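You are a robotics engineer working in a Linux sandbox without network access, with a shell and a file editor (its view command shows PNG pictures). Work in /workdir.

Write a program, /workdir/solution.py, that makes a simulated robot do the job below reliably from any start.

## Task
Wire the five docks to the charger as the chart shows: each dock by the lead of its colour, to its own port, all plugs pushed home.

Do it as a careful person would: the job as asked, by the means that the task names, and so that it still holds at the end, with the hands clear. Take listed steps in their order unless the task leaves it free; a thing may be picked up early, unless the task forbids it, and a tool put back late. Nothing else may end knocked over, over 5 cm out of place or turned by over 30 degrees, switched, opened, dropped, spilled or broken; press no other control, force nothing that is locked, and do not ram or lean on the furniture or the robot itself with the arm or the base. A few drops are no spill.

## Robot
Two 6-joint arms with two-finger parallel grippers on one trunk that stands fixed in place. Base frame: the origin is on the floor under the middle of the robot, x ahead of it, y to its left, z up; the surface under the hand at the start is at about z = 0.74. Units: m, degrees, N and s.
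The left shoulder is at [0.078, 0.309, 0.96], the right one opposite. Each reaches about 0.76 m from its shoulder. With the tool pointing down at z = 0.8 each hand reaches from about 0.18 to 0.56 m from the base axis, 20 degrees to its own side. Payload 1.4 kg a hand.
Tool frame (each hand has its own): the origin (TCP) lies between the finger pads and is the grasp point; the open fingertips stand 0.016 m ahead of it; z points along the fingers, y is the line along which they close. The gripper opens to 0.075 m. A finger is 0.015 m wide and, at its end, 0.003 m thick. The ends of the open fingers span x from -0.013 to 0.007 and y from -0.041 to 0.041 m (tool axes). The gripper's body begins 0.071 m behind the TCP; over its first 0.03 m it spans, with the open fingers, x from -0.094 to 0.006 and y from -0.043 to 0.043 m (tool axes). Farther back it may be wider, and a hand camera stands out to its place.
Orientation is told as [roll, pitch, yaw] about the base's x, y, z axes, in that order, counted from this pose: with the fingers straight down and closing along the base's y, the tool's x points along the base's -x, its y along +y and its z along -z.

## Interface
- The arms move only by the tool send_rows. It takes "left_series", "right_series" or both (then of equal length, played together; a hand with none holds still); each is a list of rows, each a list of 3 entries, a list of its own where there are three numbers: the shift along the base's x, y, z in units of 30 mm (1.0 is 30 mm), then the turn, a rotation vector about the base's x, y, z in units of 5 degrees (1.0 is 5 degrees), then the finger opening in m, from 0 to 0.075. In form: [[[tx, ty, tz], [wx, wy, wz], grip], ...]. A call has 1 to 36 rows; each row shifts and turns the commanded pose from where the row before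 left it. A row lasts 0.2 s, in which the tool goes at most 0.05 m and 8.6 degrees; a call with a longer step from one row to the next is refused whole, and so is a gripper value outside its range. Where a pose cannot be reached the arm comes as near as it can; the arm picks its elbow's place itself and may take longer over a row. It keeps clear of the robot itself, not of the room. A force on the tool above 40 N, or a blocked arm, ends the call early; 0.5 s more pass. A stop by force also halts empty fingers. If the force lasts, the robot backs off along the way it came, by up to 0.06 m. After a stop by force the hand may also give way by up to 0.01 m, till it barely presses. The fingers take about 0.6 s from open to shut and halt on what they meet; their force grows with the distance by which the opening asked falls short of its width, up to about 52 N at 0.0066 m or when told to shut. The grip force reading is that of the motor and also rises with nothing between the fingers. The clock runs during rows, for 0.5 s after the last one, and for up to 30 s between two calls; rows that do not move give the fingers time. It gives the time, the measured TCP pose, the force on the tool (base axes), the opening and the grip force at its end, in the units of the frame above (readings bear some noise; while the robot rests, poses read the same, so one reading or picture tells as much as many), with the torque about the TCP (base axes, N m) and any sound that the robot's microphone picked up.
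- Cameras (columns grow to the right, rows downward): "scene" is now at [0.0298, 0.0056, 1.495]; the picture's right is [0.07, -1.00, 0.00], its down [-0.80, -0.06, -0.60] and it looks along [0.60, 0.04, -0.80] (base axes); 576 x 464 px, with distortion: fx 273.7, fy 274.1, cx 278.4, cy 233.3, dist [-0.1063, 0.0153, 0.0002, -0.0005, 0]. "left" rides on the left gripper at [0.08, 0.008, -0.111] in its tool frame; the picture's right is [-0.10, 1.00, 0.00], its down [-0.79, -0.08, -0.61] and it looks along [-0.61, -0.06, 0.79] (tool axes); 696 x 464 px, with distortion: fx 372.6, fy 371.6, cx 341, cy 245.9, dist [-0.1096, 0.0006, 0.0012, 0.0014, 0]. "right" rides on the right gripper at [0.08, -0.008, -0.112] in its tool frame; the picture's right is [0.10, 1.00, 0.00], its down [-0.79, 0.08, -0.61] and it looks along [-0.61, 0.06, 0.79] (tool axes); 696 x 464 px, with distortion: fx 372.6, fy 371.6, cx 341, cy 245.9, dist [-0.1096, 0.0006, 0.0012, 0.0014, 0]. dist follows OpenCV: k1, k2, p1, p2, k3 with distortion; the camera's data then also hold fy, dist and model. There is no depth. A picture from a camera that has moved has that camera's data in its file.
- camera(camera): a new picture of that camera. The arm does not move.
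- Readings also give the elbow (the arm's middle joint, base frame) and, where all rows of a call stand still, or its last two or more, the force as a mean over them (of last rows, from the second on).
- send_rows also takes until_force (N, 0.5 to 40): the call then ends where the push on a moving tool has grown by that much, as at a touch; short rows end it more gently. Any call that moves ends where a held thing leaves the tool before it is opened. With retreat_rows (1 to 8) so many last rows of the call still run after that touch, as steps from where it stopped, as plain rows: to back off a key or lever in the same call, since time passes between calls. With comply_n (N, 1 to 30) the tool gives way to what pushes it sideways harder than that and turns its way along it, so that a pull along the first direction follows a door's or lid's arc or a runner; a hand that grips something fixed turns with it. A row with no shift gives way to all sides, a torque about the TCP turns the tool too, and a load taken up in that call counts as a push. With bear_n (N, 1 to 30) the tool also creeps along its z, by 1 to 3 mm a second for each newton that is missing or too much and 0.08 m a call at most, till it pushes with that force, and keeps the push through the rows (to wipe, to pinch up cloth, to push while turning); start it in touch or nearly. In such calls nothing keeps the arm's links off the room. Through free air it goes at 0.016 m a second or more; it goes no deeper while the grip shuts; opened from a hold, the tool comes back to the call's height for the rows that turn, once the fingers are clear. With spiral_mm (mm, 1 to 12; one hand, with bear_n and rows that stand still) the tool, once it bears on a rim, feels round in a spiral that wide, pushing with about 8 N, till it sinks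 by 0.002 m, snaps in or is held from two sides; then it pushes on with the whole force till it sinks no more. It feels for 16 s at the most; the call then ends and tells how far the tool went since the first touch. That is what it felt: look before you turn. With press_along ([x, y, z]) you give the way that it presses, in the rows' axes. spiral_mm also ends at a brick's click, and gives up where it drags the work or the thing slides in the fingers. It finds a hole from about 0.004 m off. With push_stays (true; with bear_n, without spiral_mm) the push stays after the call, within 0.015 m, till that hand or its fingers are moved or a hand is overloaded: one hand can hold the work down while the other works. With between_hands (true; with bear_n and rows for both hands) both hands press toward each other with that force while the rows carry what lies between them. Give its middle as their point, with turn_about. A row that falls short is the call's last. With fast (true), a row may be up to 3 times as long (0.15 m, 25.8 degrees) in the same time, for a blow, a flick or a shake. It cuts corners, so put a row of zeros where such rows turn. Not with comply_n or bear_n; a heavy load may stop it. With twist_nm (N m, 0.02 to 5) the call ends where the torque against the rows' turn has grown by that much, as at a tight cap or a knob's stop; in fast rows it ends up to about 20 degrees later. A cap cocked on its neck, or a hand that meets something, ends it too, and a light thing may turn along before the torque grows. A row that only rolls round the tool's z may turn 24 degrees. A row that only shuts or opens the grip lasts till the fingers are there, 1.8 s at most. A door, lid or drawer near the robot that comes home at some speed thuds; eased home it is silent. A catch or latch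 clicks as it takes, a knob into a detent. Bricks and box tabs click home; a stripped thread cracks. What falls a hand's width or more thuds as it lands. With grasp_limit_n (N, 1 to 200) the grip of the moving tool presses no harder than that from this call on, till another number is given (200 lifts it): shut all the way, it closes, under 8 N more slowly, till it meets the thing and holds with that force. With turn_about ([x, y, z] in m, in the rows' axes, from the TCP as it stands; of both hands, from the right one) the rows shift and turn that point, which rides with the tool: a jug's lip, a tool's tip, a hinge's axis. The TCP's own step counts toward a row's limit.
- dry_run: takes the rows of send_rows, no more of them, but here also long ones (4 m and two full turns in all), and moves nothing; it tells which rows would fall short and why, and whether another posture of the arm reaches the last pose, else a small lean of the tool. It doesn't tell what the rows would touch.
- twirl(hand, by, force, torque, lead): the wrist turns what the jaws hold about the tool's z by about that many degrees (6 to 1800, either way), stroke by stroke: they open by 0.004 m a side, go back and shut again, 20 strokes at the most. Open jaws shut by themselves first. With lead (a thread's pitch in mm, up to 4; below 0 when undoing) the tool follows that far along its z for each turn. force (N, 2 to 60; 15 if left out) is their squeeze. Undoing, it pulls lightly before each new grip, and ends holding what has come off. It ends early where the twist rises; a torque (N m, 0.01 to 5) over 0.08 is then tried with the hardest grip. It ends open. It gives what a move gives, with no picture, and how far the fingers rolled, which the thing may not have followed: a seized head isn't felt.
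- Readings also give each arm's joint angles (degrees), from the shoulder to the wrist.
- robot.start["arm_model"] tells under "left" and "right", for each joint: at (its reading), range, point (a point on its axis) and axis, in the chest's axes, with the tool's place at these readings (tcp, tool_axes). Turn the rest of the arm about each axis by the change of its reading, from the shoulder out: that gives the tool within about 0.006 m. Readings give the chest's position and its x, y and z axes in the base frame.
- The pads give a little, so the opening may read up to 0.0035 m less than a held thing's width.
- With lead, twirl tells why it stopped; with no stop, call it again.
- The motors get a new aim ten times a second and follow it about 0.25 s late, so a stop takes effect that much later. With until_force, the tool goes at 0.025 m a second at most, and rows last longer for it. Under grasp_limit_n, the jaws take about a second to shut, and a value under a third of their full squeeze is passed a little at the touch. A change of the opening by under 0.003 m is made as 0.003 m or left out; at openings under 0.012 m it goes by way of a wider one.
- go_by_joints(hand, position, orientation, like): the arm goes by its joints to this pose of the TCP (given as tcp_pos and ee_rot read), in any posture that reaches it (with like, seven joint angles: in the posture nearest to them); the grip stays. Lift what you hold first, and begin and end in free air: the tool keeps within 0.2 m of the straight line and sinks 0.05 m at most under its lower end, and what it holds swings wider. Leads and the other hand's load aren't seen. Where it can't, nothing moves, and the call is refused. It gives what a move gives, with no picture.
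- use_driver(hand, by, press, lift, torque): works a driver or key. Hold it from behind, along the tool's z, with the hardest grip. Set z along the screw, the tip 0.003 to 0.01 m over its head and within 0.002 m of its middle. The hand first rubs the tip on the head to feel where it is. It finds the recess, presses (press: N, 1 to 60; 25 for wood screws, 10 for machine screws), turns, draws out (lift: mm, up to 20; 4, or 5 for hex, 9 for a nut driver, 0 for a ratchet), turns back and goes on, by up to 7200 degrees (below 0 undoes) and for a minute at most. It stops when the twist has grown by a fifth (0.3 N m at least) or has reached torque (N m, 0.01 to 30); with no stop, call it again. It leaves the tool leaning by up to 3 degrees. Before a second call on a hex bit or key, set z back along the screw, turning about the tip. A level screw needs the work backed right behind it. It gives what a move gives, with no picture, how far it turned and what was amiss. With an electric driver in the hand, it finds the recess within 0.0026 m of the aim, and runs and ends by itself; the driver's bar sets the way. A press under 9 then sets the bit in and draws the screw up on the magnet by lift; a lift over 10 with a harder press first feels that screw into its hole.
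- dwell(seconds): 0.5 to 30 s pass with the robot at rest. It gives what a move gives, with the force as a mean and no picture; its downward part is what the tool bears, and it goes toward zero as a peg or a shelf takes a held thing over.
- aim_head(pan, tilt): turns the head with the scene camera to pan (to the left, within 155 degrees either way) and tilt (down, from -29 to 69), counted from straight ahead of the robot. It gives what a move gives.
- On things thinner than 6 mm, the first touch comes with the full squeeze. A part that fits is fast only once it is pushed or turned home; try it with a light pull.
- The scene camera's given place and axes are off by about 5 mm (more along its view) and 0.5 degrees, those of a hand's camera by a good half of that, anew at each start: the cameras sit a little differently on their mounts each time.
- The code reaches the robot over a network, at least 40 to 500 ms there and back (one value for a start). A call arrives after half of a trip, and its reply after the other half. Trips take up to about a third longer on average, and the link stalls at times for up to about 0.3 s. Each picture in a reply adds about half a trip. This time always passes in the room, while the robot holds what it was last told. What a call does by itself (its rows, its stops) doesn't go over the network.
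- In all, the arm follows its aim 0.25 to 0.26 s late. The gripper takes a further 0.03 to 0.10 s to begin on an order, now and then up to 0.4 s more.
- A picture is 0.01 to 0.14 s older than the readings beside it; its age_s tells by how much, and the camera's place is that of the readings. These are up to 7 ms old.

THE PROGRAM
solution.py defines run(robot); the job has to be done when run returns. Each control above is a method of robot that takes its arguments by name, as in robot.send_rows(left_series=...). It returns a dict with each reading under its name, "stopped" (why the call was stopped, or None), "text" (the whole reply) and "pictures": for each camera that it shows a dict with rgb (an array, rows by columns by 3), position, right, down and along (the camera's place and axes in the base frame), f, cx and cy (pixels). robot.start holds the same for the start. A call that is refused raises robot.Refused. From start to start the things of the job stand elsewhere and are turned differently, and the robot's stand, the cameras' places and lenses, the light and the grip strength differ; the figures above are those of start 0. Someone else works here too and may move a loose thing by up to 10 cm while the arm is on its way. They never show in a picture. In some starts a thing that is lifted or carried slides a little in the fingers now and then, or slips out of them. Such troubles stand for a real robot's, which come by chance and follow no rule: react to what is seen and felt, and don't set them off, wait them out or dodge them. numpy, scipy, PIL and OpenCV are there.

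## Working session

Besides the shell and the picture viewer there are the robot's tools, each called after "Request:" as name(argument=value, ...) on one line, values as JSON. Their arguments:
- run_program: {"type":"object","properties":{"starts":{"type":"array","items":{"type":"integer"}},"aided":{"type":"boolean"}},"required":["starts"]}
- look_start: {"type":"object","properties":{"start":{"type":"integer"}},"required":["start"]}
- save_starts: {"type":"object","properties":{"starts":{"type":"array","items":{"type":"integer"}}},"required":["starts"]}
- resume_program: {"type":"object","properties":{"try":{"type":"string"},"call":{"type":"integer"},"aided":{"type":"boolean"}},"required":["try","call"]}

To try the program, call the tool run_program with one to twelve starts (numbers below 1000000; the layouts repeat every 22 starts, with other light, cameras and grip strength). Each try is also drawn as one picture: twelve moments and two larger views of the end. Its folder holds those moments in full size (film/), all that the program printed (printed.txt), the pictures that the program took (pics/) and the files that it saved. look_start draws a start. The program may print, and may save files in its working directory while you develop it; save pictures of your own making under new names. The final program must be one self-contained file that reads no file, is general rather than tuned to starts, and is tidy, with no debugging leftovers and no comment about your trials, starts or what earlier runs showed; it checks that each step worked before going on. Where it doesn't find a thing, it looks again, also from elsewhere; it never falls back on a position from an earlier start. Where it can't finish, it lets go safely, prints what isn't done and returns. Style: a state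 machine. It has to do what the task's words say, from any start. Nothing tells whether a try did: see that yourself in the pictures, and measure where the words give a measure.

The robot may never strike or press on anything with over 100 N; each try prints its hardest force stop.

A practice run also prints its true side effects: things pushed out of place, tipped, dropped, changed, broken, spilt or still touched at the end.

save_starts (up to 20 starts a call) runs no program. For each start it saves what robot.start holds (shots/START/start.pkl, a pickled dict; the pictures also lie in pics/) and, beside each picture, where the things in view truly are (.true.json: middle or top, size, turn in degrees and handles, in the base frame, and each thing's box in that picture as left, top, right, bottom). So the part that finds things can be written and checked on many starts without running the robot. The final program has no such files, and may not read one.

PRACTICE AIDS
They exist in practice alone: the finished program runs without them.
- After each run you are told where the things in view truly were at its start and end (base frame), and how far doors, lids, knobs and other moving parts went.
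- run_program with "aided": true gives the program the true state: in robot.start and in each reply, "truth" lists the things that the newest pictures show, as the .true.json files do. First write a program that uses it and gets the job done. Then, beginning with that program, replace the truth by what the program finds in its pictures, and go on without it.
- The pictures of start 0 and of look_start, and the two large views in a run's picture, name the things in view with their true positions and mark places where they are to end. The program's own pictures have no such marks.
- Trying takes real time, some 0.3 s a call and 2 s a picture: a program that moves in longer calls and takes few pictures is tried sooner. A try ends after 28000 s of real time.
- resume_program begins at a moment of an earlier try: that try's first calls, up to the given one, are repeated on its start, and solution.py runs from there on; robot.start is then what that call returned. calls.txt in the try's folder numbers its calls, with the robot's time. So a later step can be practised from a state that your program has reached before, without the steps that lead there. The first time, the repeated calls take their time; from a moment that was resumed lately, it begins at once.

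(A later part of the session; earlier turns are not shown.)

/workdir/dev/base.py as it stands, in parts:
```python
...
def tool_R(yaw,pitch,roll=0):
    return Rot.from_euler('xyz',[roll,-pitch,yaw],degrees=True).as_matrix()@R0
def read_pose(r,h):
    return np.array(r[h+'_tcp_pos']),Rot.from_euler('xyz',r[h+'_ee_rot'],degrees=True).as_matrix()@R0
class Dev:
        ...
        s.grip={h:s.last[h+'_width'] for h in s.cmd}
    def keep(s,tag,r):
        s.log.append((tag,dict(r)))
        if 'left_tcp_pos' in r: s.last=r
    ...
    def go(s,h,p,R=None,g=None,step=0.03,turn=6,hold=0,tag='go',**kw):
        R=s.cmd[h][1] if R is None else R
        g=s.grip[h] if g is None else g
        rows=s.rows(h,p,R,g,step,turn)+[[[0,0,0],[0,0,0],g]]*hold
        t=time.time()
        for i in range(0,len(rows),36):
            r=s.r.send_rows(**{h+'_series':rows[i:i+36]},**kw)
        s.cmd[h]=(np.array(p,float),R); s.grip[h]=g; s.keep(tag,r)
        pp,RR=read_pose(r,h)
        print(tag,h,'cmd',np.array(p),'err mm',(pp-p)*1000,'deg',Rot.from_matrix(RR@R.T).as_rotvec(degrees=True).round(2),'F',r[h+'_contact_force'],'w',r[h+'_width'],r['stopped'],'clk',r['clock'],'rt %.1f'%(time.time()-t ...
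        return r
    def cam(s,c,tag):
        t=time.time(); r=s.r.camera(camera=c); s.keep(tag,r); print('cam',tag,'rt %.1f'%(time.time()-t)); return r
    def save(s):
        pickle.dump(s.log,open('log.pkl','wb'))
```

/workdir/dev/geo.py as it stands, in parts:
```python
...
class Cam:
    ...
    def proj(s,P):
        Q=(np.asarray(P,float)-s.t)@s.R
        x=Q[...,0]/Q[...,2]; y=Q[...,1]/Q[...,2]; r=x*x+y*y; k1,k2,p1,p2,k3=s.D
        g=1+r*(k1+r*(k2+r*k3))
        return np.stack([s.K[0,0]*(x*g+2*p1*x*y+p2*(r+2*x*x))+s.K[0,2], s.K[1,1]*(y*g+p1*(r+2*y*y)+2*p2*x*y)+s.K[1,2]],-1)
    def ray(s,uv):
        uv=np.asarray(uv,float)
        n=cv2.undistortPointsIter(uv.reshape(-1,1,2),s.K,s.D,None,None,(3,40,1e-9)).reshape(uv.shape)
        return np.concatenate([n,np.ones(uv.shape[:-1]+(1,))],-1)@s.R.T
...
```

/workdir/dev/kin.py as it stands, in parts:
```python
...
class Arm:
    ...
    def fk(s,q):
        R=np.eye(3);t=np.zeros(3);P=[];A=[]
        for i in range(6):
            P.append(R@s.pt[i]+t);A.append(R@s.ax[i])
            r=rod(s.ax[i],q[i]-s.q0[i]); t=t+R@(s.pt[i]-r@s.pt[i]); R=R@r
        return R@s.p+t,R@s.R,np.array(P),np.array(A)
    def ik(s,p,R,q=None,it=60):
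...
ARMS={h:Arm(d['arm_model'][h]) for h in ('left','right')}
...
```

View /workdir/tmp/a.png

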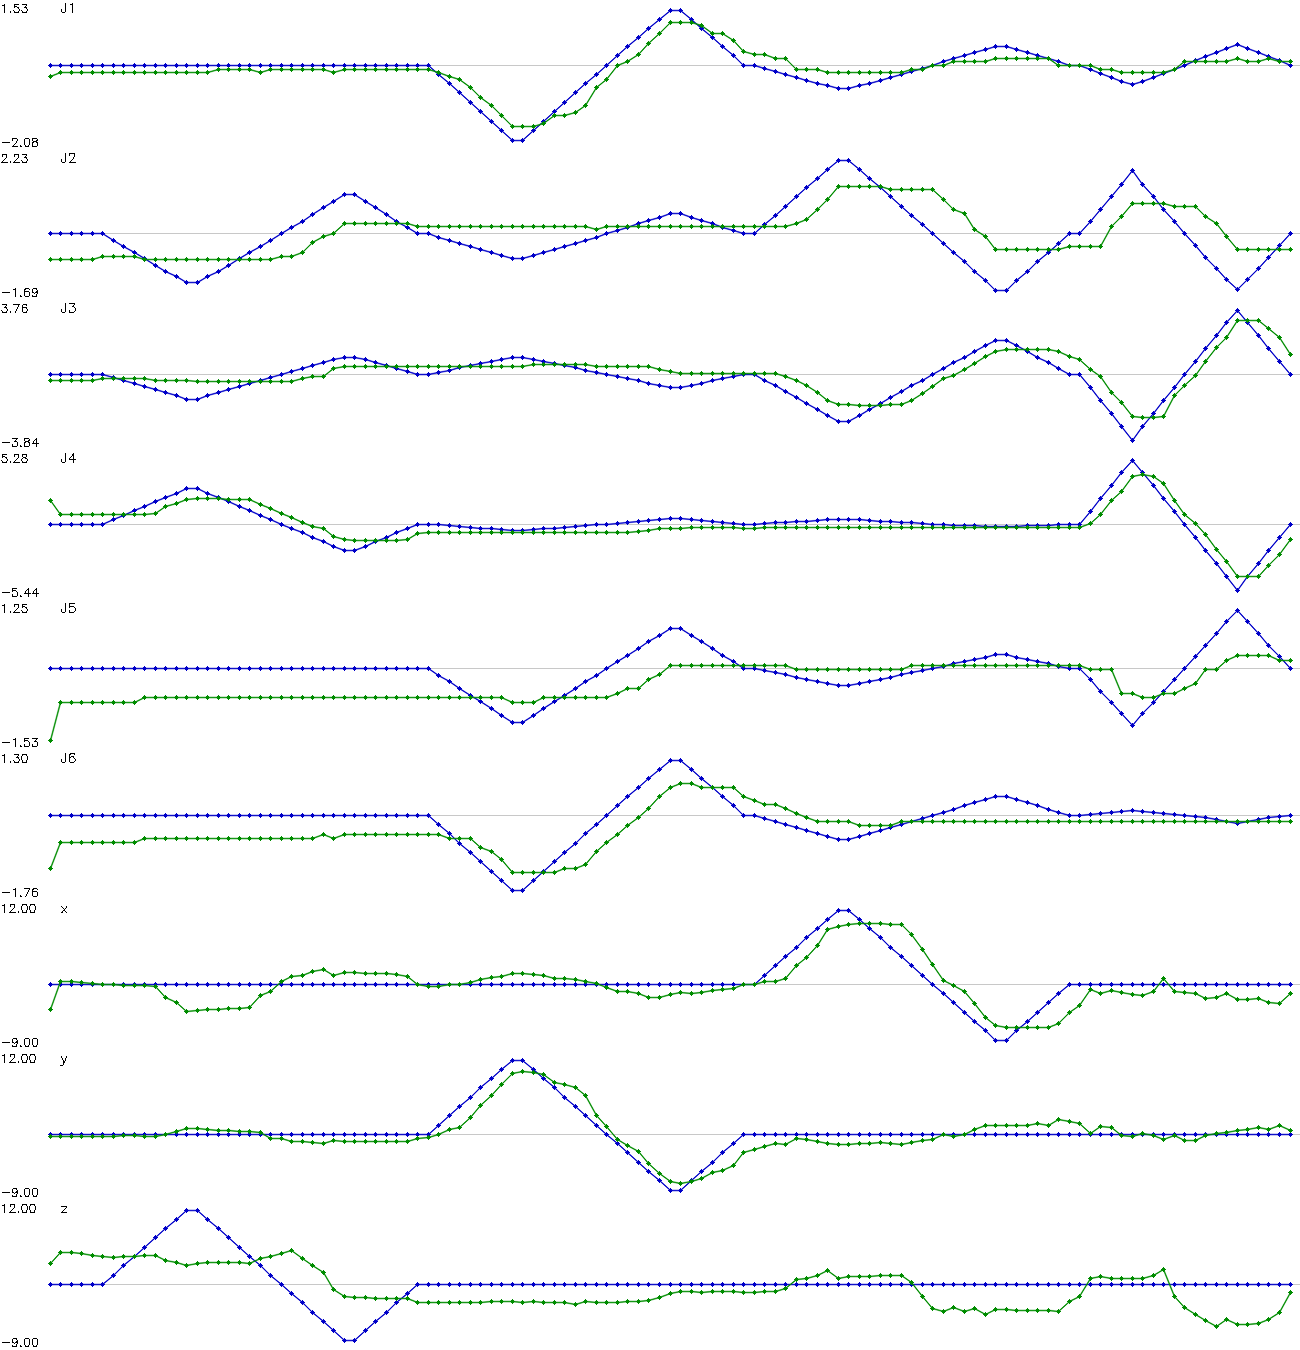

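```bash
cd /workdir; cat > dev/a4.py <<'EOF'
import pickle,sys; sys.path.insert(0,'/workdir/dev')
from kin import *
from base import read_pose
np.set_printoptions(precision=3,suppress=True,linewidth=200)
for s in (0,5):
    L=pickle.load(open(f'runs/005_start{s}/id.pkl','rb'))
    a=Arm(pickle.load(open(f'shots/{s}/start.pkl','rb'))['arm_model']['left'])
    E=[];T=[]
    for tag,(p,R),r in L[1:]:
        qc,e=a.ik(p,R,it=200); pm,Rm=read_pose(r,'left'); q,e=a.ik(pm,Rm,it=200)
        pp,RR,P,A=a.fk(q); J=np.vstack([np.cross(A,pp-P).T,A.T])
        E.append(qc-q); T.append(J.T@np.r_[r['left_contact_force'],r['left_wrist_torque']])
    E=np.array(E);T=np.array(T)
    for j in range(6):
        c=np.polyfit(E[:,j],T[:,j],1); print(s,j,c,'res',np.std(T[:,j]-np.polyval(c,E[:,j])).round(3),'range deg',np.degrees([E[:,j].min(),E[:,j].max()]),'tau',T[:,j].min().round(2),T[:,j].max().round(2))
print(J, np.degrees(q))
EOF
python3 dev/a4.py
```

```text
0 0 [-48.247  -0.052] res 0.242 range deg [-0.491  0.599] tau -0.77 1.03
0 1 [-1.948  0.118] res 0.631 range deg [-1.499  1.067] tau -1.31 1.43
0 2 [-115.205   -0.12 ] res 0.432 range deg [-1.46   0.941] tau -2.64 2.8
0 3 [36.944 -0.052] res 0.684 range deg [-1.265  1.446] tau -1.69 1.6
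0 4 [ 8.343 -0.028] res 0.128 range deg [-0.705  1.033] tau -0.5 0.26
0 5 [-11.765   0.024] res 0.057 range deg [-0.492  0.802] tau -0.2 0.23
5 0 [-46.503   0.002] res 0.245 range deg [-0.481  0.508] tau -0.7 0.8
5 1 [-0.476  0.129] res 0.636 range deg [-1.537  0.94 ] tau -1.34 1.45
5 2 [-109.002    0.301] res 0.554 range deg [-1.322  1.123] tau -2.25 2.9
5 3 [39.169  0.005] res 0.709 range deg [-1.254  1.505] tau -1.49 1.67
5 4 [ 6.725 -0.062] res 0.128 range deg [-0.735  0.923] tau -0.43 0.24
5 5 [-11.191  -0.007] res 0.065 range deg [-0.692  0.535] tau -0.19 0.24
[[-0.099 -0.096 -0.343 -0.211  0.042  0.   ]
 [-0.358  0.032  0.116  0.071  0.16  -0.044]
 [-0.    -0.351 -0.309 -0.099  0.017 -0.   ]
 [ 0.     0.319  0.319  0.319  0.786 -0.581]
 [ 0.     0.948  0.948  0.948 -0.264 -0.004]
 [-1.     0.    -0.    -0.     0.559  0.814]] [ 18.598   9.242 128.199   8.56  100.923  15.42 ]
```

```bash
cd /workdir; cat > dev/a4.py <<'EOF'
import pickle,sys; sys.path.insert(0,'/workdir/dev')
from kin import *
from base import read_pose
np.set_printoptions(precision=2,suppress=True,linewidth=200)
for s in (0,5):
    L=pickle.load(open(f'runs/005_start{s}/id.pkl','rb'))
    a=Arm(pickle.load(open(f'shots/{s}/start.pkl','rb'))['arm_model']['left'])
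    E=[];W=[]
    for tag,(p,R),r in L[1:]:
        qc,e=a.ik(p,R,it=200); pm,Rm=read_pose(r,'left'); q,e=a.ik(pm,Rm,it=200)
        pp,RR,P,A=a.fk(q); J=np.vstack([np.cross(A,pp-P).T,A.T])
        E.append(np.r_[qc-q,1]); W.append(np.r_[r['left_contact_force'],r['left_wrist_torque']])
    E=np.array(E);W=np.array(W)
    M=np.linalg.lstsq(E,W,rcond=None)[0].T
    print(M,'\nres',(W-E@M.T).std(0))
print(-np.linalg.inv(J.T))
print(-np.linalg.pinv(J[:3].T))
EOF
python3 dev/a4.py
```

```text
[[  48.95 -165.19  179.25   -8.89  -35.23   58.93   -0.06]
 [  68.99   59.88  -65.52    8.12   34.09   40.83   -0.1 ]
 [ -61.33  116.74  107.17  -14.84    9.59   39.71    0.02]
 [   0.57    0.22    0.16   -1.72   -5.41    3.12   -0.  ]
 [  -1.2     0.12   -0.2    -5.81    0.46    1.96    0.  ]
 [   2.32    0.44    0.13    0.26   -2.72   -7.57    0.02]] 
res [0.75 0.54 0.49 0.02 0.03 0.02]
[[  28.71 -213.81  124.16  -61.26  -98.88   92.57   -0.57]
 [  88.05   65.65  -58.58   17.36   55.06   16.34    0.17]
 [   3.82  117.04   84.34  -41.58  -30.91   15.51    0.09]
 [   0.94    0.3    -0.34   -1.92   -4.87    2.73    0.  ]
 [   0.66    0.01   -0.82   -6.86   -1.34    1.37    0.  ]
 [   0.69   -0.26    0.09   -0.15   -4.18   -5.25   -0.  ]] 
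res [0.76 0.6  0.59 0.02 0.02 0.02]
[[ 1.02 -3.26  3.89 -0.46  0.57  0.86]
 [ 3.02  1.16 -1.49  0.81  1.69  2.55]
 [ 0.    2.31  1.99 -4.3  -0.    0.  ]
 [-0.49 -0.21  0.31 -0.39 -1.06  0.13]
 [ 0.16 -0.5   1.08 -1.53  0.36 -0.04]
 [-0.18 -0.09  0.15 -0.24 -0.66 -1.  ]]
[[ 0.81 -2.36  1.97  2.21 -0.14 -0.09]
 [ 2.08  0.58 -0.53 -0.58 -0.98  0.28]
 [-0.1   3.33 -0.16 -1.26 -0.19  0.13]]
```

```bash
cd /workdir; cat > dev/a5.py <<'EOF'
import pickle,sys; sys.path.insert(0,'/workdir/dev')
from geo import *
L=pickle.load(open('runs/004_start0/log.pkl','rb'))
P={t:list(r['pictures'].values())[0] for t,r in L if r['pictures']}
def crop(tag,x0,y0,x1,y1,k=4):
    im=P[tag]['rgb'][::-1,::-1,::-1].astype(np.float32)
    c=im[y0:y1,x0:x1]; c=(c/ np.percentile(c,99))**0.7*240
    a=cv2.resize(np.clip(c,0,255).astype(np.uint8),None,fx=k,fy=k,interpolation=cv2.INTER_CUBIC)
    return a
a=crop('l4',60,130,460,360,3); b=crop('r4',100,130,500,360,3)
cv2.imwrite('tmp/a.png',np.vstack([a,b]))
EOF
python3 dev/a5.py
```

```text
(no output)
```

View /workdir/tmp/a.png

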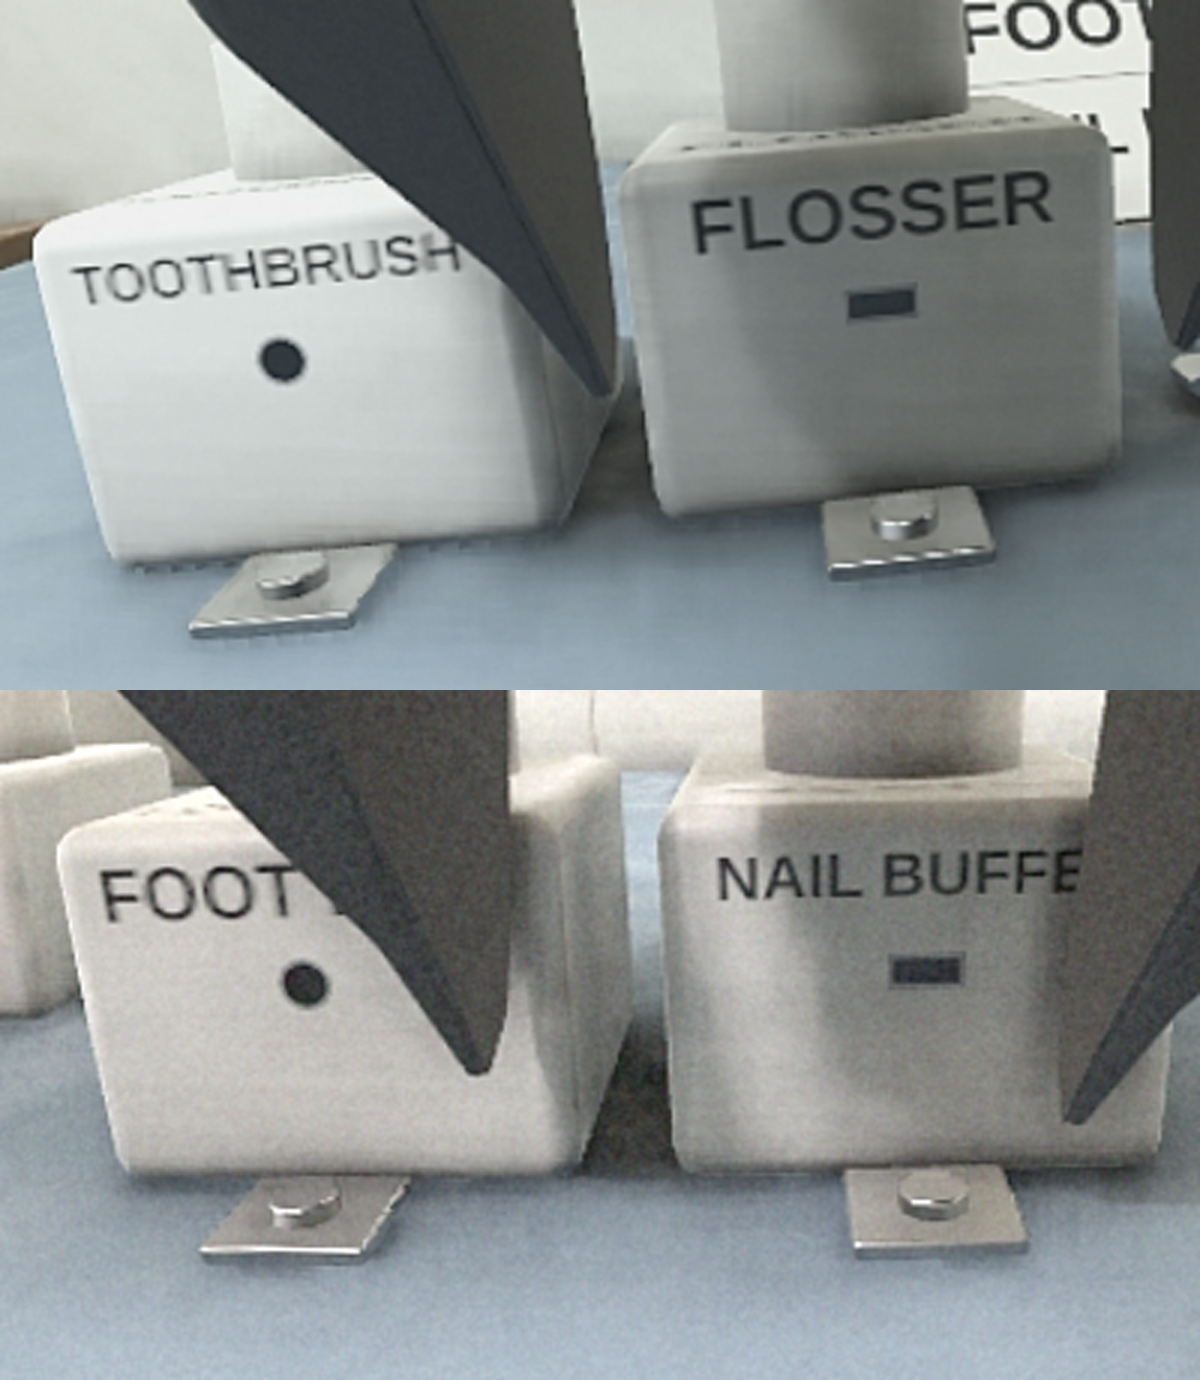

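```bash
cd /workdir; sed -i "s/^        print(tag,h,'cmd'/        s.say(tag,h,'cmd'/; s/print('cam',tag/s.say('cam',tag/" dev/base.py; python3 - <<'EOF'
s=open('/workdir/dev/base.py').read()
s=s.replace("    def keep(s,tag,r):\n        s.log.append((tag,dict(r)))","    def say(s,*a):\n        print(*a,file=open('say.txt','a'))\n    def keep(s,tag,r):\n        s.log.append((tag,dict(r,cmd=dict(s.cmd))))")
open('/workdir/dev/base.py','w').write(s)
EOF
cat > dev/e3.py <<'EOF'
def run(robot):
    d=Dev(robot); rng=np.random.default_rng(1)
    try:
        d.go('right',[0.25,-0.5,1.0],tool_R(0,0)); d.go('left',[0.25,0.5,1.0],tool_R(0,0))
        for pan,tilt in((0,55),(20,50),(-20,50)):
            d.keep('head',robot.aim_head(pan=pan,tilt=tilt)); d.cam('scene','scene')
        for h,ys in(('left',np.linspace(0.42,-0.02,24)),('right',np.linspace(-0.5,0.05,24))):
            d.go(h,[0.35,ys[0],0.9],tool_R(0,20),g=0.075)
            for y in ys:
                far=0.43 if abs(y)>0.2 else 0.49
                p=[rng.uniform(far-0.07,far),y,rng.uniform(0.80,0.85)]
                d.go(h,p,tool_R(rng.uniform(-18,18)-20*y,rng.uniform(22,38)),hold=3); d.cam(h,'v')
            d.go(h,[0.35,ys[-1],0.9],tool_R(0,20))
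            d.go(h,[0.25,0.5 if h=='left' else -0.5,1.0],tool_R(0,0))
        h='left'
        d.go(h,[0.42,0.29,0.85],tool_R(0,35),g=0.0)
        d.go(h,[0.46,0.29,0.785],tool_R(0,35),hold=3); d.cam(h,'push')
        for x in np.arange(0.47,0.58,0.006):
            r=d.go(h,[x,0.29,0.785],hold=2,tag='push'); d.cam(h,'push')
            if r['stopped'] or np.linalg.norm(r['left_contact_force'])>30: break
        d.go(h,[0.44,0.29,0.80],hold=2)
    finally:
        d.save()
EOF
cat dev/base.py dev/e3.py > solution.py
```

```text
(no output)
```

Request:
run_program(starts=[0], aided=true)

```text
start 0: the program ran to its end; ended at 176 s after 126 calls; force stops 0; side effects: none; picture: runs/006_start0/film.png
truly, at the start (base frame, m): blue lead middle [0.449, -0.026, 0.743]; blue flat plug middle [0.45, 0.218, 0.745], turned -1.0 degrees; blue small plug middle [0.456, -0.27, 0.746], turned -178.0 degrees; green lead middle [0.451, -0.186, 0.744]; green flat plug middle [0.519, 0.048, 0.746], turned -17.0 degrees; green small plug middle [0.393, -0.422, 0.745], turned 166.0 degrees; pink lead middle [0.514, -0.037, 0.742]; pink flat plug middle [0.516, 0.209, 0.745], turned 0.0 degrees; pink small plug middle [0.511, -0.283, 0.745], turned 180.0 degrees; yellow lead middle [0.332, -0.012, 0.742]; yellow flat plug middle [0.344, 0.234, 0.745], turned -3.0 degrees; yellow small plug middle [0.32, -0.258, 0.745], turned 177.0 degrees; red lead middle [0.389, -0.079, 0.742]; red flat plug middle [0.402, 0.167, 0.745], turned -3.0 degrees; red small plug middle [0.377, -0.323, 0.745], turned 177.0 degrees; cordless toothbrush middle [0.533, 0.38, 0.883], turned -90.0 degrees
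truly, at the end (base frame, m): blue lead middle [0.449, -0.026, 0.743]; blue flat plug middle [0.45, 0.218, 0.745], turned -1.0 degrees; blue small plug middle [0.456, -0.27, 0.746], turned -178.0 degrees; green lead middle [0.451, -0.186, 0.744]; green flat plug middle [0.519, 0.048, 0.746], turned -17.0 degrees; green small plug middle [0.393, -0.422, 0.745], turned 166.0 degrees; pink lead middle [0.514, -0.037, 0.742]; pink flat plug middle [0.516, 0.209, 0.745], turned 0.0 degrees; pink small plug middle [0.511, -0.283, 0.745], turned 180.0 degrees; yellow lead middle [0.332, -0.012, 0.742]; yellow flat plug middle [0.344, 0.234, 0.745], turned -3.0 degrees; yellow small plug middle [0.32, -0.258, 0.745], turned 177.0 degrees; red lead middle [0.389, -0.079, 0.742]; red flat plug middle [0.402, 0.167, 0.745], turned -3.0 degrees; red small plug middle [0.377, -0.323, 0.745], turned 177.0 degrees; cordless flosser middle [0.534, 0.29, 0.881], turned -90.0 degrees
```

```bash
cd /workdir; ls runs; grep "^push" runs/006_start0/say.txt | cut -c1-150
```

```text
003_start18
004_start0
005_start0
005_start5
006_start0
push left cmd [0.47  0.29  0.785] err mm [-0.2 -2.7  5.7] deg [-0.41 -0.5  -0.49] F [-5.0, 0.4, 1.8] w 0.0 None clk 162.7 rt 1.0 []
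push left cmd [0.476 0.29  0.785] err mm [-4.3 -2.4  5.2] deg [-0.33  0.1  -0.43] F [-9.1, 0.4, 4.3] w 0.0 None clk 164.7 rt 1.1 []
push left cmd [0.482 0.29  0.785] err mm [-10.1  -2.4   5.6] deg [-0.33  1.1  -0.43] F [-12.6, 0.9, 5.3] w 0.0 None clk 166.8 rt 1.4 []
push left cmd [0.488 0.29  0.785] err mm [-15.7  -2.1   6.6] deg [-0.25  2.1  -0.37] F [-19.4, 0.6, 10.1] w 0.0 None clk 168.8 rt 1.4 []
push left cmd [0.494 0.29  0.785] err mm [-21.3  -1.8   8.2] deg [-0.24  3.   -0.37] F [-22.2, -0.2, 12.0] w 0.0 None clk 170.9 rt 1.2 []
push left cmd [0.5   0.29  0.785] err mm [-26.7  -1.5   9.8] deg [-0.16  4.   -0.31] F [-26.1, 0.5, 16.2] w 0.0 None clk 172.9 rt 1.4 []
```

```bash
cd /workdir; cat > dev/sfm.py <<'EOF'
import pickle,sys; sys.path.insert(0,'/workdir/dev')
from geo import *
from scipy.sparse import lil_matrix
L=pickle.load(open('runs/006_start0/log.pkl','rb'))
V=[]; last=None
for t,r in L:
    if 'left_tcp_pos' in r: last=r
    for c,p in r['pictures'].items(): V.append(dict(tag=t,c=c,p=p,r=last,cam=Cam(p)))
masks={}
for c in('left','right'):
    for tag in('v','push'):
        ims=[cv2.cvtColor(v['p']['rgb'],cv2.COLOR_RGB2GRAY) for v in V if v['c']==c and v['tag']==tag]
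        if not ims: continue
        m=(np.percentile(np.array(ims),90,axis=0)<95).astype(np.uint8)
        masks[c,tag]=1-cv2.dilate(m,np.ones((9,9)))
sift=cv2.SIFT_create(contrastThreshold=0.02)
for v in V:
    g=cv2.cvtColor(v['p']['rgb'],cv2.COLOR_RGB2GRAY)
    k,d=sift.detectAndCompute(g,masks.get((v['c'],v['tag'])))
    v['uv']=np.array([x.pt for x in k])-0.25; v['d']=np.sqrt(d/d.sum(1,keepdims=True)); v['n']=v['cam'].ray(v['uv'])@v['cam'].R
par={}
def find(a):
    while par.setdefault(a,a)!=a: a=par[a]
    return a
bf=cv2.BFMatcher()
for i,a in enumerate(V):
    for j,b in enumerate(V[:i]):
        if a['c']!='scene' and b['c']!='scene' and np.linalg.norm(a['cam'].t-b['cam'].t)>0.22: continue
        if a['c']=='scene' or b['c']=='scene': continue
        m=[x for x,y in bf.knnMatch(a['d'],b['d'],k=2) if x.distance<0.72*y.distance]
        if len(m)<15: continue
        A=a['n'][[x.queryIdx for x in m],:2];B=b['n'][[x.trainIdx for x in m],:2]
        E,inl=cv2.findEssentialMat(A,B,np.eye(3),cv2.USAC_ACCURATE,0.999,0.8/370)
        if inl is None or inl.sum()<12: continue
        for x,o in zip(m,inl.ravel()):
            if o: par[find((i,x.queryIdx))]=find((j,x.trainIdx))
tr={}
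for k in list(par): tr.setdefault(find(k),[]).append(k)
tr=[t for t in tr.values() if len(t)>=3 and len({i for i,_ in t})==len(t)]
def tri(t,cams):
    A=np.zeros((3,3));b=np.zeros(3)
    for i,k in t:
        d=cams[i].R@V[i]['n'][k]; d/=np.linalg.norm(d); M=np.eye(3)-np.outer(d,d); A+=M;b+=M@cams[i].t
    return np.linalg.solve(A,b),np.linalg.eigvalsh(A)[0]/len(t)
cams=[v['cam'] for v in V]
T=[];X=[]
for t in tr:
    x,w=tri(t,cams)
    if w>0.004 and 0.4<x[0]<1.3 and x[2]>0.68: T.append(t);X.append(x)
X=np.array(X); print(len(tr),len(T))
pickle.dump((V,T,X),open('tmp/sfm0.pkl','wb'))
EOF
time python3 dev/sfm.py
cat > dev/sfm2.py <<'EOF'
import pickle,sys; sys.path.insert(0,'/workdir/dev')
from geo import *
import scipy.sparse as sp, scipy.sparse.linalg as spl
V,T,X=pickle.load(open('tmp/sfm0.pkl','rb'))
ci=np.array([i for t in T for i,k in t]); pi=np.array([j for j,t in enumerate(T) for _ in t]); n=np.array([V[i]['n'][k][:2] for t in T for i,k in t])
R0=np.array([v['cam'].R for v in V]); t0=np.array([v['cam'].t for v in V]); R=R0.copy(); t=t0.copy(); N=len(V)
def skew(v): return np.cross(np.eye(3)[None],v[:,None,:])*1.0
for it in range(60):
    D=X[pi]-t[ci]; Q=np.einsum('ni,nij->nj',D,R[ci]); r=(Q[:,:2]/Q[:,2:]-n)*372
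    e=np.linalg.norm(r,axis=1); s=max(0.5,30*0.8**it); w=1/np.sqrt(1+(e/s)**2)/0.4*(0.5/s)
    P=np.zeros((len(n),2,3)); P[:,0,0]=P[:,1,1]=372/Q[:,2]; P[:,:,2]=-372*Q[:,:2]/Q[:,2:]**2
    JX=np.einsum('nij,nkj->nik',P,R[ci]); Jw=np.cross(JX,D[:,None,:])
    Jb=np.concatenate([Jw,-JX,JX],2)*w[:,None,None]
    cols=np.concatenate([ci[:,None]*6+np.arange(6),6*N+pi[:,None]*3+np.arange(3)],1)
    J=sp.csr_matrix((Jb.ravel(),(np.repeat(np.arange(2*len(n)),9),np.repeat(cols,2,0).ravel())),shape=(2*len(n),6*N+3*len(X)))
    pw=np.r_[np.tile([1/0.06]*3+[1/0.008]*3,N),np.zeros(3*len(X))]
    pr=np.r_[np.c_[Rot.from_matrix(R@R0.transpose(0,2,1)).as_rotvec(),t-t0].ravel(),np.zeros(3*len(X))]
    H=J.T@J+sp.diags(pw**2+np.r_[np.zeros(6*N),np.full(3*len(X),100.)]); g=J.T@(r*w[:,None]).ravel()+pw**2*pr
    dx=-spl.spsolve(H.tocsc(),g); c=dx[:6*N].reshape(N,6)
    R=Rot.from_rotvec(c[:,:3]).as_matrix()@R; t=t+c[:,3:]; X=X+dx[6*N:].reshape(-1,3)
print('median',np.median(e),(e<1).mean())
for i,v in enumerate(V):
    v['est']=Cam(v['p'],R[i],t[i]); v['nobs']=((ci==i)&(e<1)).sum()
good=np.array([(e[pi==j]<1).all() for j in range(len(X))])
pickle.dump((V,T,X,good),open('tmp/sfm1.pkl','wb'))
im=np.full((900,1400,3),255,np.uint8)
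for x in X[good]:
    cv2.circle(im,(int(700-x[1]*1200),int(560-(x[0]-0.45)*1200)),1,(0,0,0),-1)
    cv2.circle(im,(int(700-x[1]*1200),int(880-(x[2]-0.73)*1200)),1,(0,0,200),-1)
cv2.imwrite('tmp/a.png',im)
for i,v in enumerate(V):
    if v['c']!='scene' and (i%3==0 or v['tag']=='push'): print(i,v['c'],v['nobs'],t0[i],Rot.from_matrix(R[i]@R0[i].T).as_rotvec(degrees=True).round(1),((t[i]-t0[i])*1e3).round(1))
EOF
time python3 dev/sfm2.py
```

```text
1514 1135
median 0.19748390461763396 0.8873861047835991
3 left 35 [0.2775 0.475  0.8939] [ 0.5 -2.8 -0.8] [-2.4  3.4 -1.5]
6 left 64 [0.2601 0.4015 0.8912] [ 0.6 -2.7 -0.6] [-3.7  3.3 -2.5]
9 left 169 [0.3076 0.3246 0.901 ] [ 0.5 -2.6 -0.9] [-4.2  2.6 -0.3]
12 left 95 [0.2461 0.2702 0.897 ] [ 0.7 -2.7 -0.7] [-5.   2.9 -2.4]
15 left 226 [0.3017 0.1947 0.8893] [ 0.8 -2.5 -0.8] [-4.3  1.9 -1. ]
18 left 93 [0.3102 0.1344 0.846 ] [ 0.9 -2.3 -0.7] [-3.3  1.3 -1.3]
21 left 96 [0.3667 0.0826 0.8968] [ 0.8 -2.4 -0.9] [-4.2  0.4  1.3]
24 left 100 [0.3609 0.0044 0.8767] [ 0.9 -2.3 -0.9] [-3.8 -0.6 -0. ]
27 right 65 [ 0.2409 -0.5205  0.8871] [ 6.2  2.4 -3.7] [ 5.6 13.6 -0.8]
30 right 93 [ 0.3067 -0.4372  0.8864] [ 3.9  3.1 -4.3] [4.1 6.1 5.4]
33 right 81 [ 0.2827 -0.3986  0.8971] [ 3.3  4.  -4.1] [-0.2  4.   2. ]
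36 right 94 [ 0.3044 -0.33    0.8878] [ 2.3  4.3 -4. ] [-0.6  0.3  2.1]
39 right 108 [ 0.2673 -0.2155  0.8864] [ 0.5  3.5 -3.9] [ 4.6 -4.7 -0.7]
42 right 149 [ 0.3061 -0.1335  0.872 ] [-0.4  3.  -3.7] [ 8.2 -8.2 -0.3]
45 right 105 [ 0.3137 -0.1021  0.9055] [-1.7  3.3 -4.3] [ 5.6 -8.5  0.7]
48 right 214 [0.3447 0.0169 0.8713] [-1.9  2.2 -3.7] [ 13.  -12.1  -3.2]
51 left 136 [0.3258 0.2975 0.8335] [ 0.6 -2.5 -0.9] [-2.4  1.6  0.1]
52 left 138 [0.3401 0.2972 0.8345] [ 0.6 -2.5 -0.9] [-2.1  1.4  0.6]
53 left 149 [0.3422 0.2973 0.8356] [ 0.6 -2.5 -0.9] [-2.   1.1  0.8]
54 left 149 [0.3435 0.2971 0.8382] [ 0.7 -2.5 -0.9] [-2.7  1.3  0.9]
55 left 142 [0.3446 0.2971 0.8417] [ 0.6 -2.5 -0.9] [-3.1  1.3  1. ]
56 left 143 [0.3457 0.2974 0.8452] [ 0.6 -2.4 -1. ] [-3.3  1.   1.5]
57 left 159 [0.3471 0.2977 0.8485] [ 0.6 -2.4 -1. ] [-3.8  0.5  2.1]
real	0m18.259s
user	0m23.259s
sys	0m1.018s

real	0m33.156s
user	0m31.761s
sys	0m1.568s
```

View /workdir/tmp/a.png

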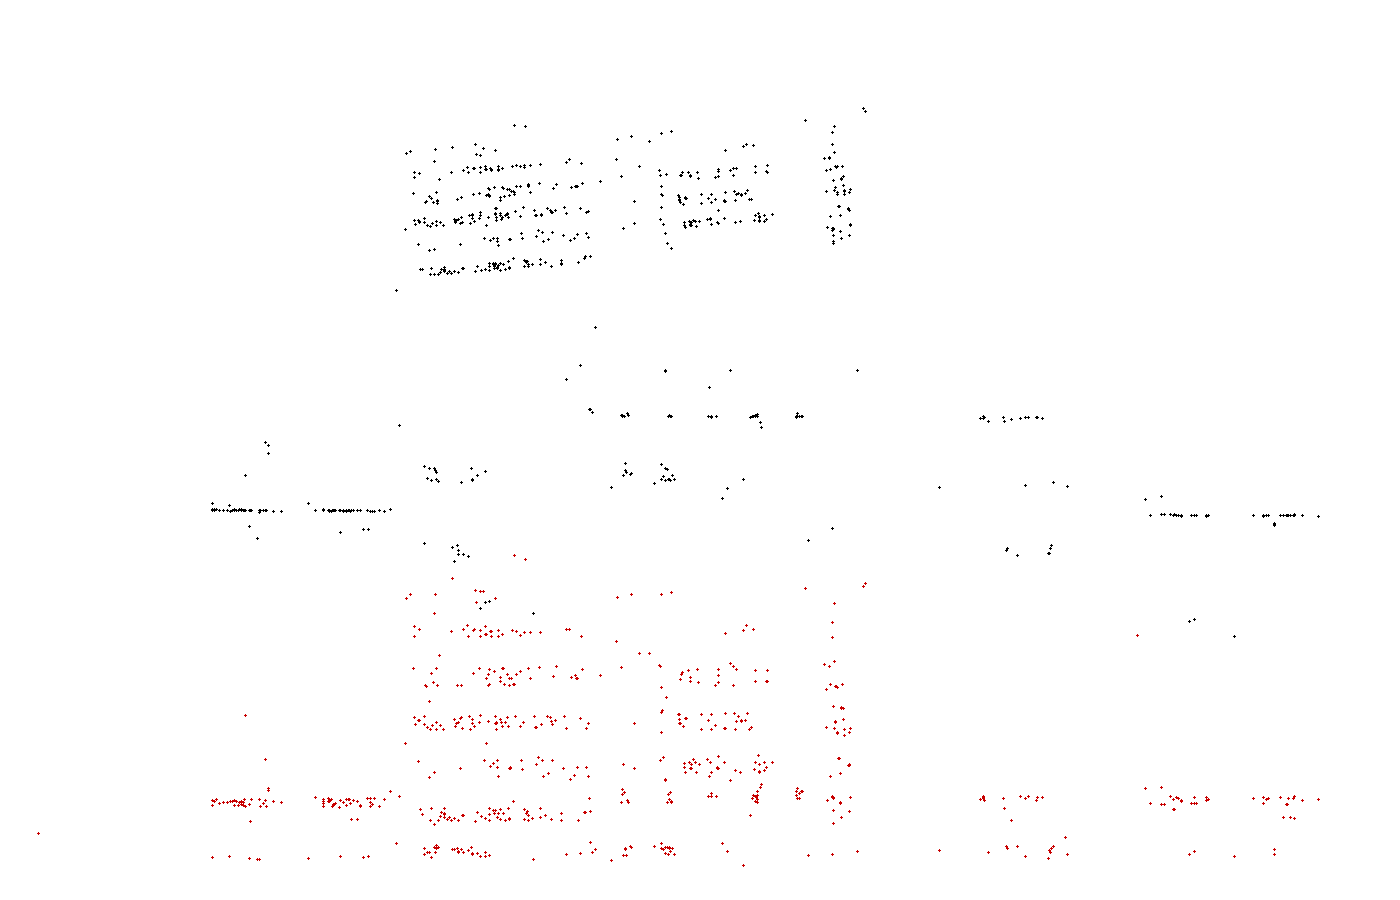

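```bash
cd /workdir; cat > dev/sfm3.py <<'EOF'
import pickle,sys; sys.path.insert(0,'/workdir/dev')
from geo import *
from kin import *
from base import read_pose
V,T,X,good=pickle.load(open('tmp/sfm1.pkl','rb'))
W=[v for v in V if v['c']!='scene' and v['tag']=='v' and v['nobs']>40]
for v in W:
    a=ARMS[v['c']]; p,R=read_pose(v['r'],v['c']); v['q'],_=a.ik(p,R,it=200)
    p,R,_,_=a.fk(v['q']); v['mR']=R.T@v['cam'].R; v['mt']=R.T@(v['cam'].t-p)
def res(x,show=False):
    o=[]; G=Rot.from_rotvec(x[:3]).as_matrix(); c0=np.array([.5,0,.77])
    for v in W:
        y=x[7:19] if v['c']=='left' else x[19:31]
        p,R,_,_=ARMS[v['c']].fk(v['q']+y[:6])
        Rc=R@Rot.from_rotvec(y[6:9]).as_matrix()@v['mR']; tc=p+R@(v['mt']+y[9:12])
        Re=G@v['est'].R; te=c0+x[3:6]+(1+x[6])*G@(v['est'].t-c0)
        e=np.r_[Rot.from_matrix(Re@Rc.T).as_rotvec(degrees=True)/0.15,(te-tc)*1e3]; o+=list(e)
        if show: print(v['c'],(e*[.15,.15,.15,1,1,1]).round(2))
    for y in(x[7:19],x[19:31]): o+=list(y/np.r_[[0.02]*3,[0.05]*3,[0.005]*3,[0.003]*3])
    return np.array(o)
r=least_squares(res,np.zeros(31),loss='soft_l1'); x=r.x
print('gauge',np.degrees(x[:3]),x[3:7]); 
for y in(x[7:19],x[19:31]): print(np.degrees(y[:9]).round(2),y[9:]*1e3)
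e=r.fun[:-24].reshape(-1,6)*[.15,.15,.15,1,1,1]
for c in('left','right'): print(c,'rms',np.sqrt((e[[v['c']==c for v in W]]**2).mean(0)))
G=Rot.from_rotvec(x[:3]).as_matrix(); c0=np.array([.5,0,.77])
f=lambda P:c0+x[3:6]+(1+x[6])*(P-c0)@G.T
X=f(X)
for y in (0.38,0.29,-0.25,-0.39,-0.48,0.0):
    m=good&(abs(X[:,1]-y)<(0.036 if y else 0.1))&(X[:,2]>0.77)&(X[:,2]<0.81)&(X[:,0]<0.6)
    print(y,m.sum(),np.median(X[m],0),X[m,1].min(),X[m,1].max())
for v in V:
    if v['c']!='scene': v['est']=Cam(v['p'],G@v['est'].R,f(v['est'].t))
pickle.dump((V,T,X,good),open('tmp/sfm2.pkl','wb'))
EOF
time python3 dev/sfm3.py
```

```text
gauge [ 0.3302  2.9413 -2.0544] [-0.0181 -0.0086 -0.0166 -0.0079]
[ 2.05  1.28  0.42 -1.15 -0.16 -1.23 -0.51 -0.08 -0.03] [ 3.1533  3.3399 -1.8809]
[-2.57  1.21  0.8   4.36 -0.62  4.17  0.18  0.34  0.01] [0.1706 0.8989 3.9712]
left rms [0.0932 0.0802 0.1334 0.5322 0.4908 0.553 ]
right rms [0.069  0.0929 0.1544 0.7325 0.5446 0.9034]
0.38 34 [0.4885 0.3724 0.7797] 0.34409825804764577 0.3945845280831769
0.29 39 [0.4849 0.2888 0.7796] 0.25668907517536027 0.3094755086621758
-0.25 10 [ 0.5419 -0.2544  0.7767] -0.28258378096844944 -0.24330584321382856
-0.39 18 [ 0.4565 -0.3998  0.7777] -0.4184124196637828 -0.37679835739586265
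-0.48 12 [ 0.453  -0.4908  0.7793] -0.506516893703537 -0.4655288343238096
0.0 48 [ 0.552  -0.0314  0.7795] -0.09562379402604078 0.07976049446774065
real	0m4.152s
user	0m4.134s
sys	0m0.188s
```

```bash
cd /workdir; cat > dev/sfm4.py <<'EOF'
import pickle,sys; sys.path.insert(0,'/workdir/dev')
from geo import *
V,T,X,good=pickle.load(open('tmp/sfm1.pkl','rb'))
W=[v for v in V if v['c']!='scene' and v['tag']=='v' and v['nobs']>30]
def rect(cam,img,o,a,b,hw,hh,res=0.0002):
    u,w=np.meshgrid(np.arange(-hw,hw,res),np.arange(-hh,hh,res))
    uv=cam.proj(np.array(o)+u[...,None]*a+w[...,None]*b).astype(np.float32)
    return cv2.remap(img,uv[...,0],uv[...,1],cv2.INTER_CUBIC)
A=np.array([0,-1,0.]);B=np.array([0,0,-1.])
def tri(rays):
    A=np.zeros((3,3));b=np.zeros(3)
    for t,d in rays:
        d=d/np.linalg.norm(d); M=np.eye(3)-np.outer(d,d); A+=M;b+=M@t
    x=np.linalg.solve(A,b); return x,np.array([np.linalg.norm(np.cross(x-t,d/np.linalg.norm(d))) for t,d in rays])
S=[]
for y in (0.38,0.29,-0.25,-0.39,-0.48):
    m=good&(abs(X[:,1]-y)<0.04)&(X[:,2]>0.77)&(X[:,2]<0.81)&(X[:,0]<0.6)
    o=np.median(X[m],0); o[1]=y; o[2]-=0.013; rays=[]
    for v in W:
        c=v['est']
        if abs(c.t[1]-y)>0.15: continue
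        g=cv2.GaussianBlur(rect(c,v['p']['rgb'],o,A,B,0.012,0.009).mean(2),(0,0),1.5)
        n,lab,st,ce=cv2.connectedComponentsWithStats((g<(np.median(g)+g.min())/2).astype(np.uint8))
        for k in range(1,n):
            if 700<st[k,4]<1400 and st[k,0]>0 and st[k,1]>0 and st[k,0]+st[k,2]<g.shape[1] and st[k,1]+st[k,3]<g.shape[0]:
                rays.append((c.t,o+A*(ce[k,0]*.0002-.012)+B*(ce[k,1]*.0002-.009)-c.t))
    x,e=tri(rays); rays=[r for r,k in zip(rays,e) if k<max(0.0006,np.median(e)*2)]; x,e=tri(rays); print(y,len(rays),x,e.max()); S.append(x)
S=np.array(S)
tgt=np.array([[0.533,0.38,0],[0.533,0.29,0],[0.613,-0.25,0],[0.533,-0.39,0],[0.533,-0.48,0]])
c0=S.mean(0)
def f(x,P): return x[3:6]+(1+x[6])*(P-c0)@Rot.from_rotvec(x[:3]).as_matrix().T
r=least_squares(lambda x:(f(x,S)-tgt).ravel(),np.zeros(7)); print(np.degrees(r.x[:3]),r.x[3:],r.fun.reshape(-1,3)*1e3)
x=r.x.copy(); x[3:6]+=[-0.038,0,0.772]; G=Rot.from_rotvec(x[:3]).as_matrix()
for v in W: v['est']=Cam(v['p'],G@v['est'].R,f(x,v['est'].t))
X=f(x,X)
m=good&(abs(X[:,1])<0.1)&(X[:,2]>0.77)&(X[:,2]<0.81)&(X[:,0]<0.6); print('charger',np.median(X[m],0))
print('low points',np.sort(X[good&(X[:,2]<0.76),2])[::3])
pickle.dump((W,X[good]),open('tmp/sfm3.pkl','wb'))
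def best(o,k=3): return sorted(W,key=lambda v:abs(v['est'].t[1]-o[1]))[:k]
ims=[]
for t in tgt:
    o=t+[-0.038,0,0.772]
    st=[rect(v['est'],v['p']['rgb'],o,A,B,0.045,0.04,0.00025).astype(np.float32) for v in best(o,3)]
    im=np.median(st,0); im=(im/np.percentile(im,95)*230).clip(0,255).astype(np.uint8)[:,:,::-1].copy()
    for k in range(0,360,20): im[-4:,k]=(0,0,255)
    for k in range(0,320,20): im[k,:4]=(0,0,255)
    ims.append(im)
o=np.array([np.median(X[m,0]),-0.01,0.772])
st=[rect(v['est'],v['p']['rgb'],o,A,B,0.135,0.04,0.00025).astype(np.float32) for v in best(o,9)]
ch=(np.percentile(st,70,axis=0)*1.5).clip(0,255).astype(np.uint8)[:,:,::-1]
cv2.imwrite('tmp/a.png',np.vstack([np.hstack(ims[:4]),np.hstack([ims[4],ch[:,:1080]])]))
EOF
time python3 dev/sfm4.py
```

```text
0.38 10 [0.4919 0.3788 0.7799] 0.00011804310593729651
0.29 14 [0.4913 0.288  0.7801] 7.293512320194546e-05
-0.25 9 [ 0.5692 -0.2576  0.7837] 0.000261196627565675Traceback (most recent call last):
  File "/workdir/dev/sfm4.py", line 27, in <module>
    x,e=tri(rays); rays=[r for r,k in zip(rays,e) if k<max(0.0006,np.median(e)*2)]; x,e=tri(rays); print(y,len(rays),x,e.max()); S.append(x)
        ~~~^^^^^^
  File "/workdir/dev/sfm4.py", line 14, in tri
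    x=np.linalg.solve(A,b); return x,np.array([np.linalg.norm(np.cross(x-t,d/np.linalg.norm(d))) for t,d in rays])
    r = gufunc(a, b, signature=signature)
    raise LinAlgError("Singular matrix")
numpy.linalg.LinAlgError: Singular matrix

real	0m0.591s
user	0m0.620s
sys	0m0.137s
```

View /workdir/tmp/a.png

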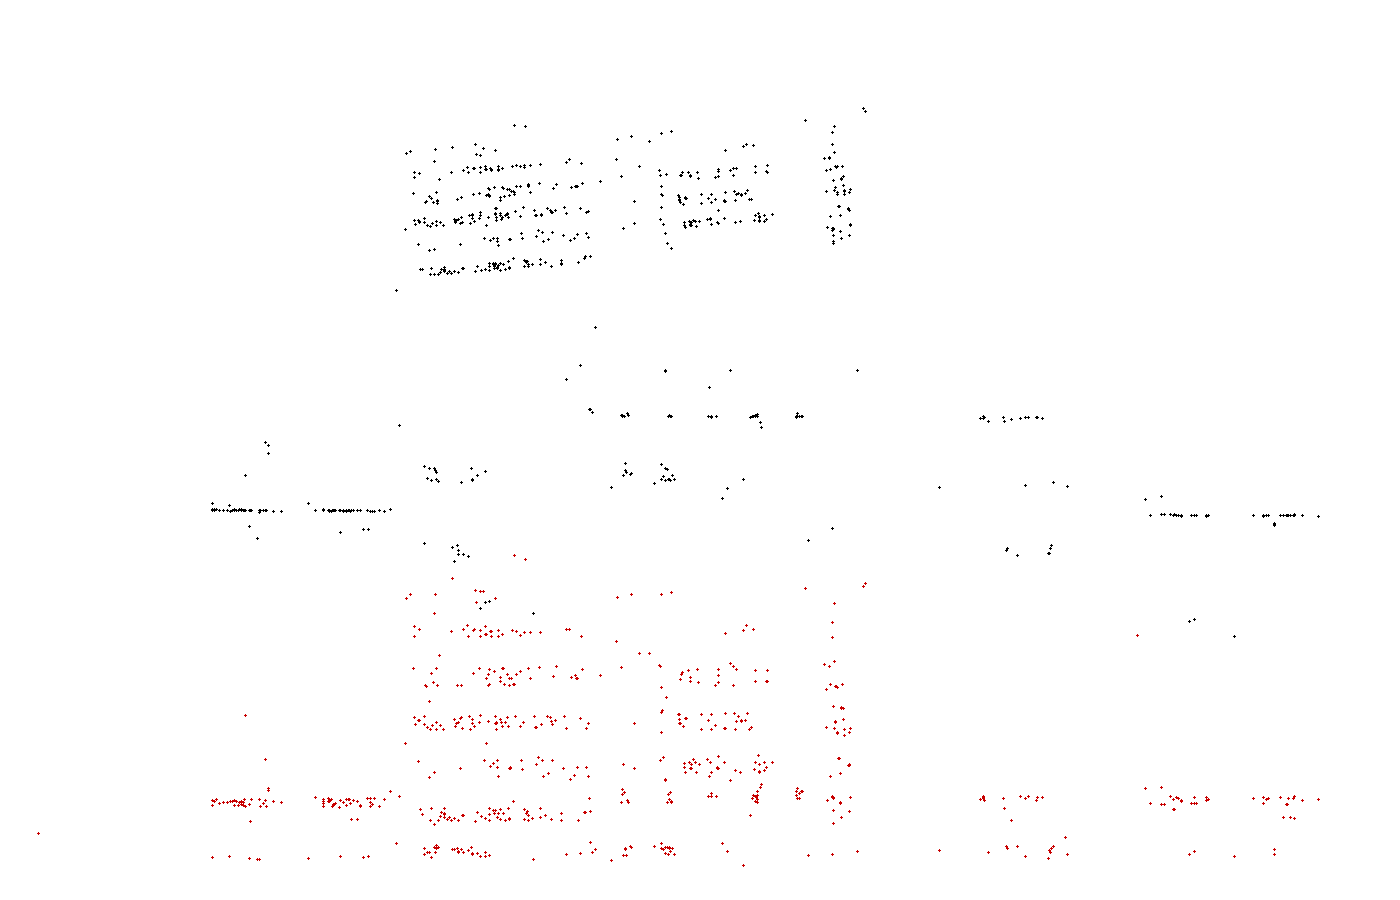

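```bash
cd /workdir; sed -i 's/o\[1\]=y; o\[2\]/o[1]=y-(0.009 if y<0 else 0); o[2]/' dev/sfm4.py; python3 dev/sfm4.py
```

```text
0.38 10 [0.4919 0.3788 0.7799] 0.00011804310593729651
0.29 14 [0.4913 0.288  0.7801] 7.293512320194546e-05
-0.25 10 [ 0.5692 -0.2576  0.7837] 0.0002553646179399873
-0.39 8 [ 0.4878 -0.3985  0.7815] 0.00016721262481615058
-0.48 5 [ 0.4876 -0.4893  0.7816] 0.00011378199579385636
[0.12   1.7976 0.2898] [ 0.549  -0.09   -0.     -0.0094] [[ 0.0841 -0.0006 -0.0139]
 [-0.0538  0.0182  0.0092]
 [-0.1034 -0.0307 -0.    ]
 [-0.106   0.0202  0.0537]
 [ 0.1792 -0.007  -0.049 ]]
charger [ 0.5748 -0.0371  0.7885]
low points [0.7284 0.7369 0.7397 0.7399 0.7401 0.7405 0.7413 0.7415 0.7419 0.7422 0.7424 0.7426 0.7428 0.7433 0.7437 0.7444 0.745  0.7452 0.7462 0.7466 0.7469 0.747  0.7472 0.7473 0.7478 0.7479 0.7481 0.7485
 0.7487 0.7501 0.751 ]
```

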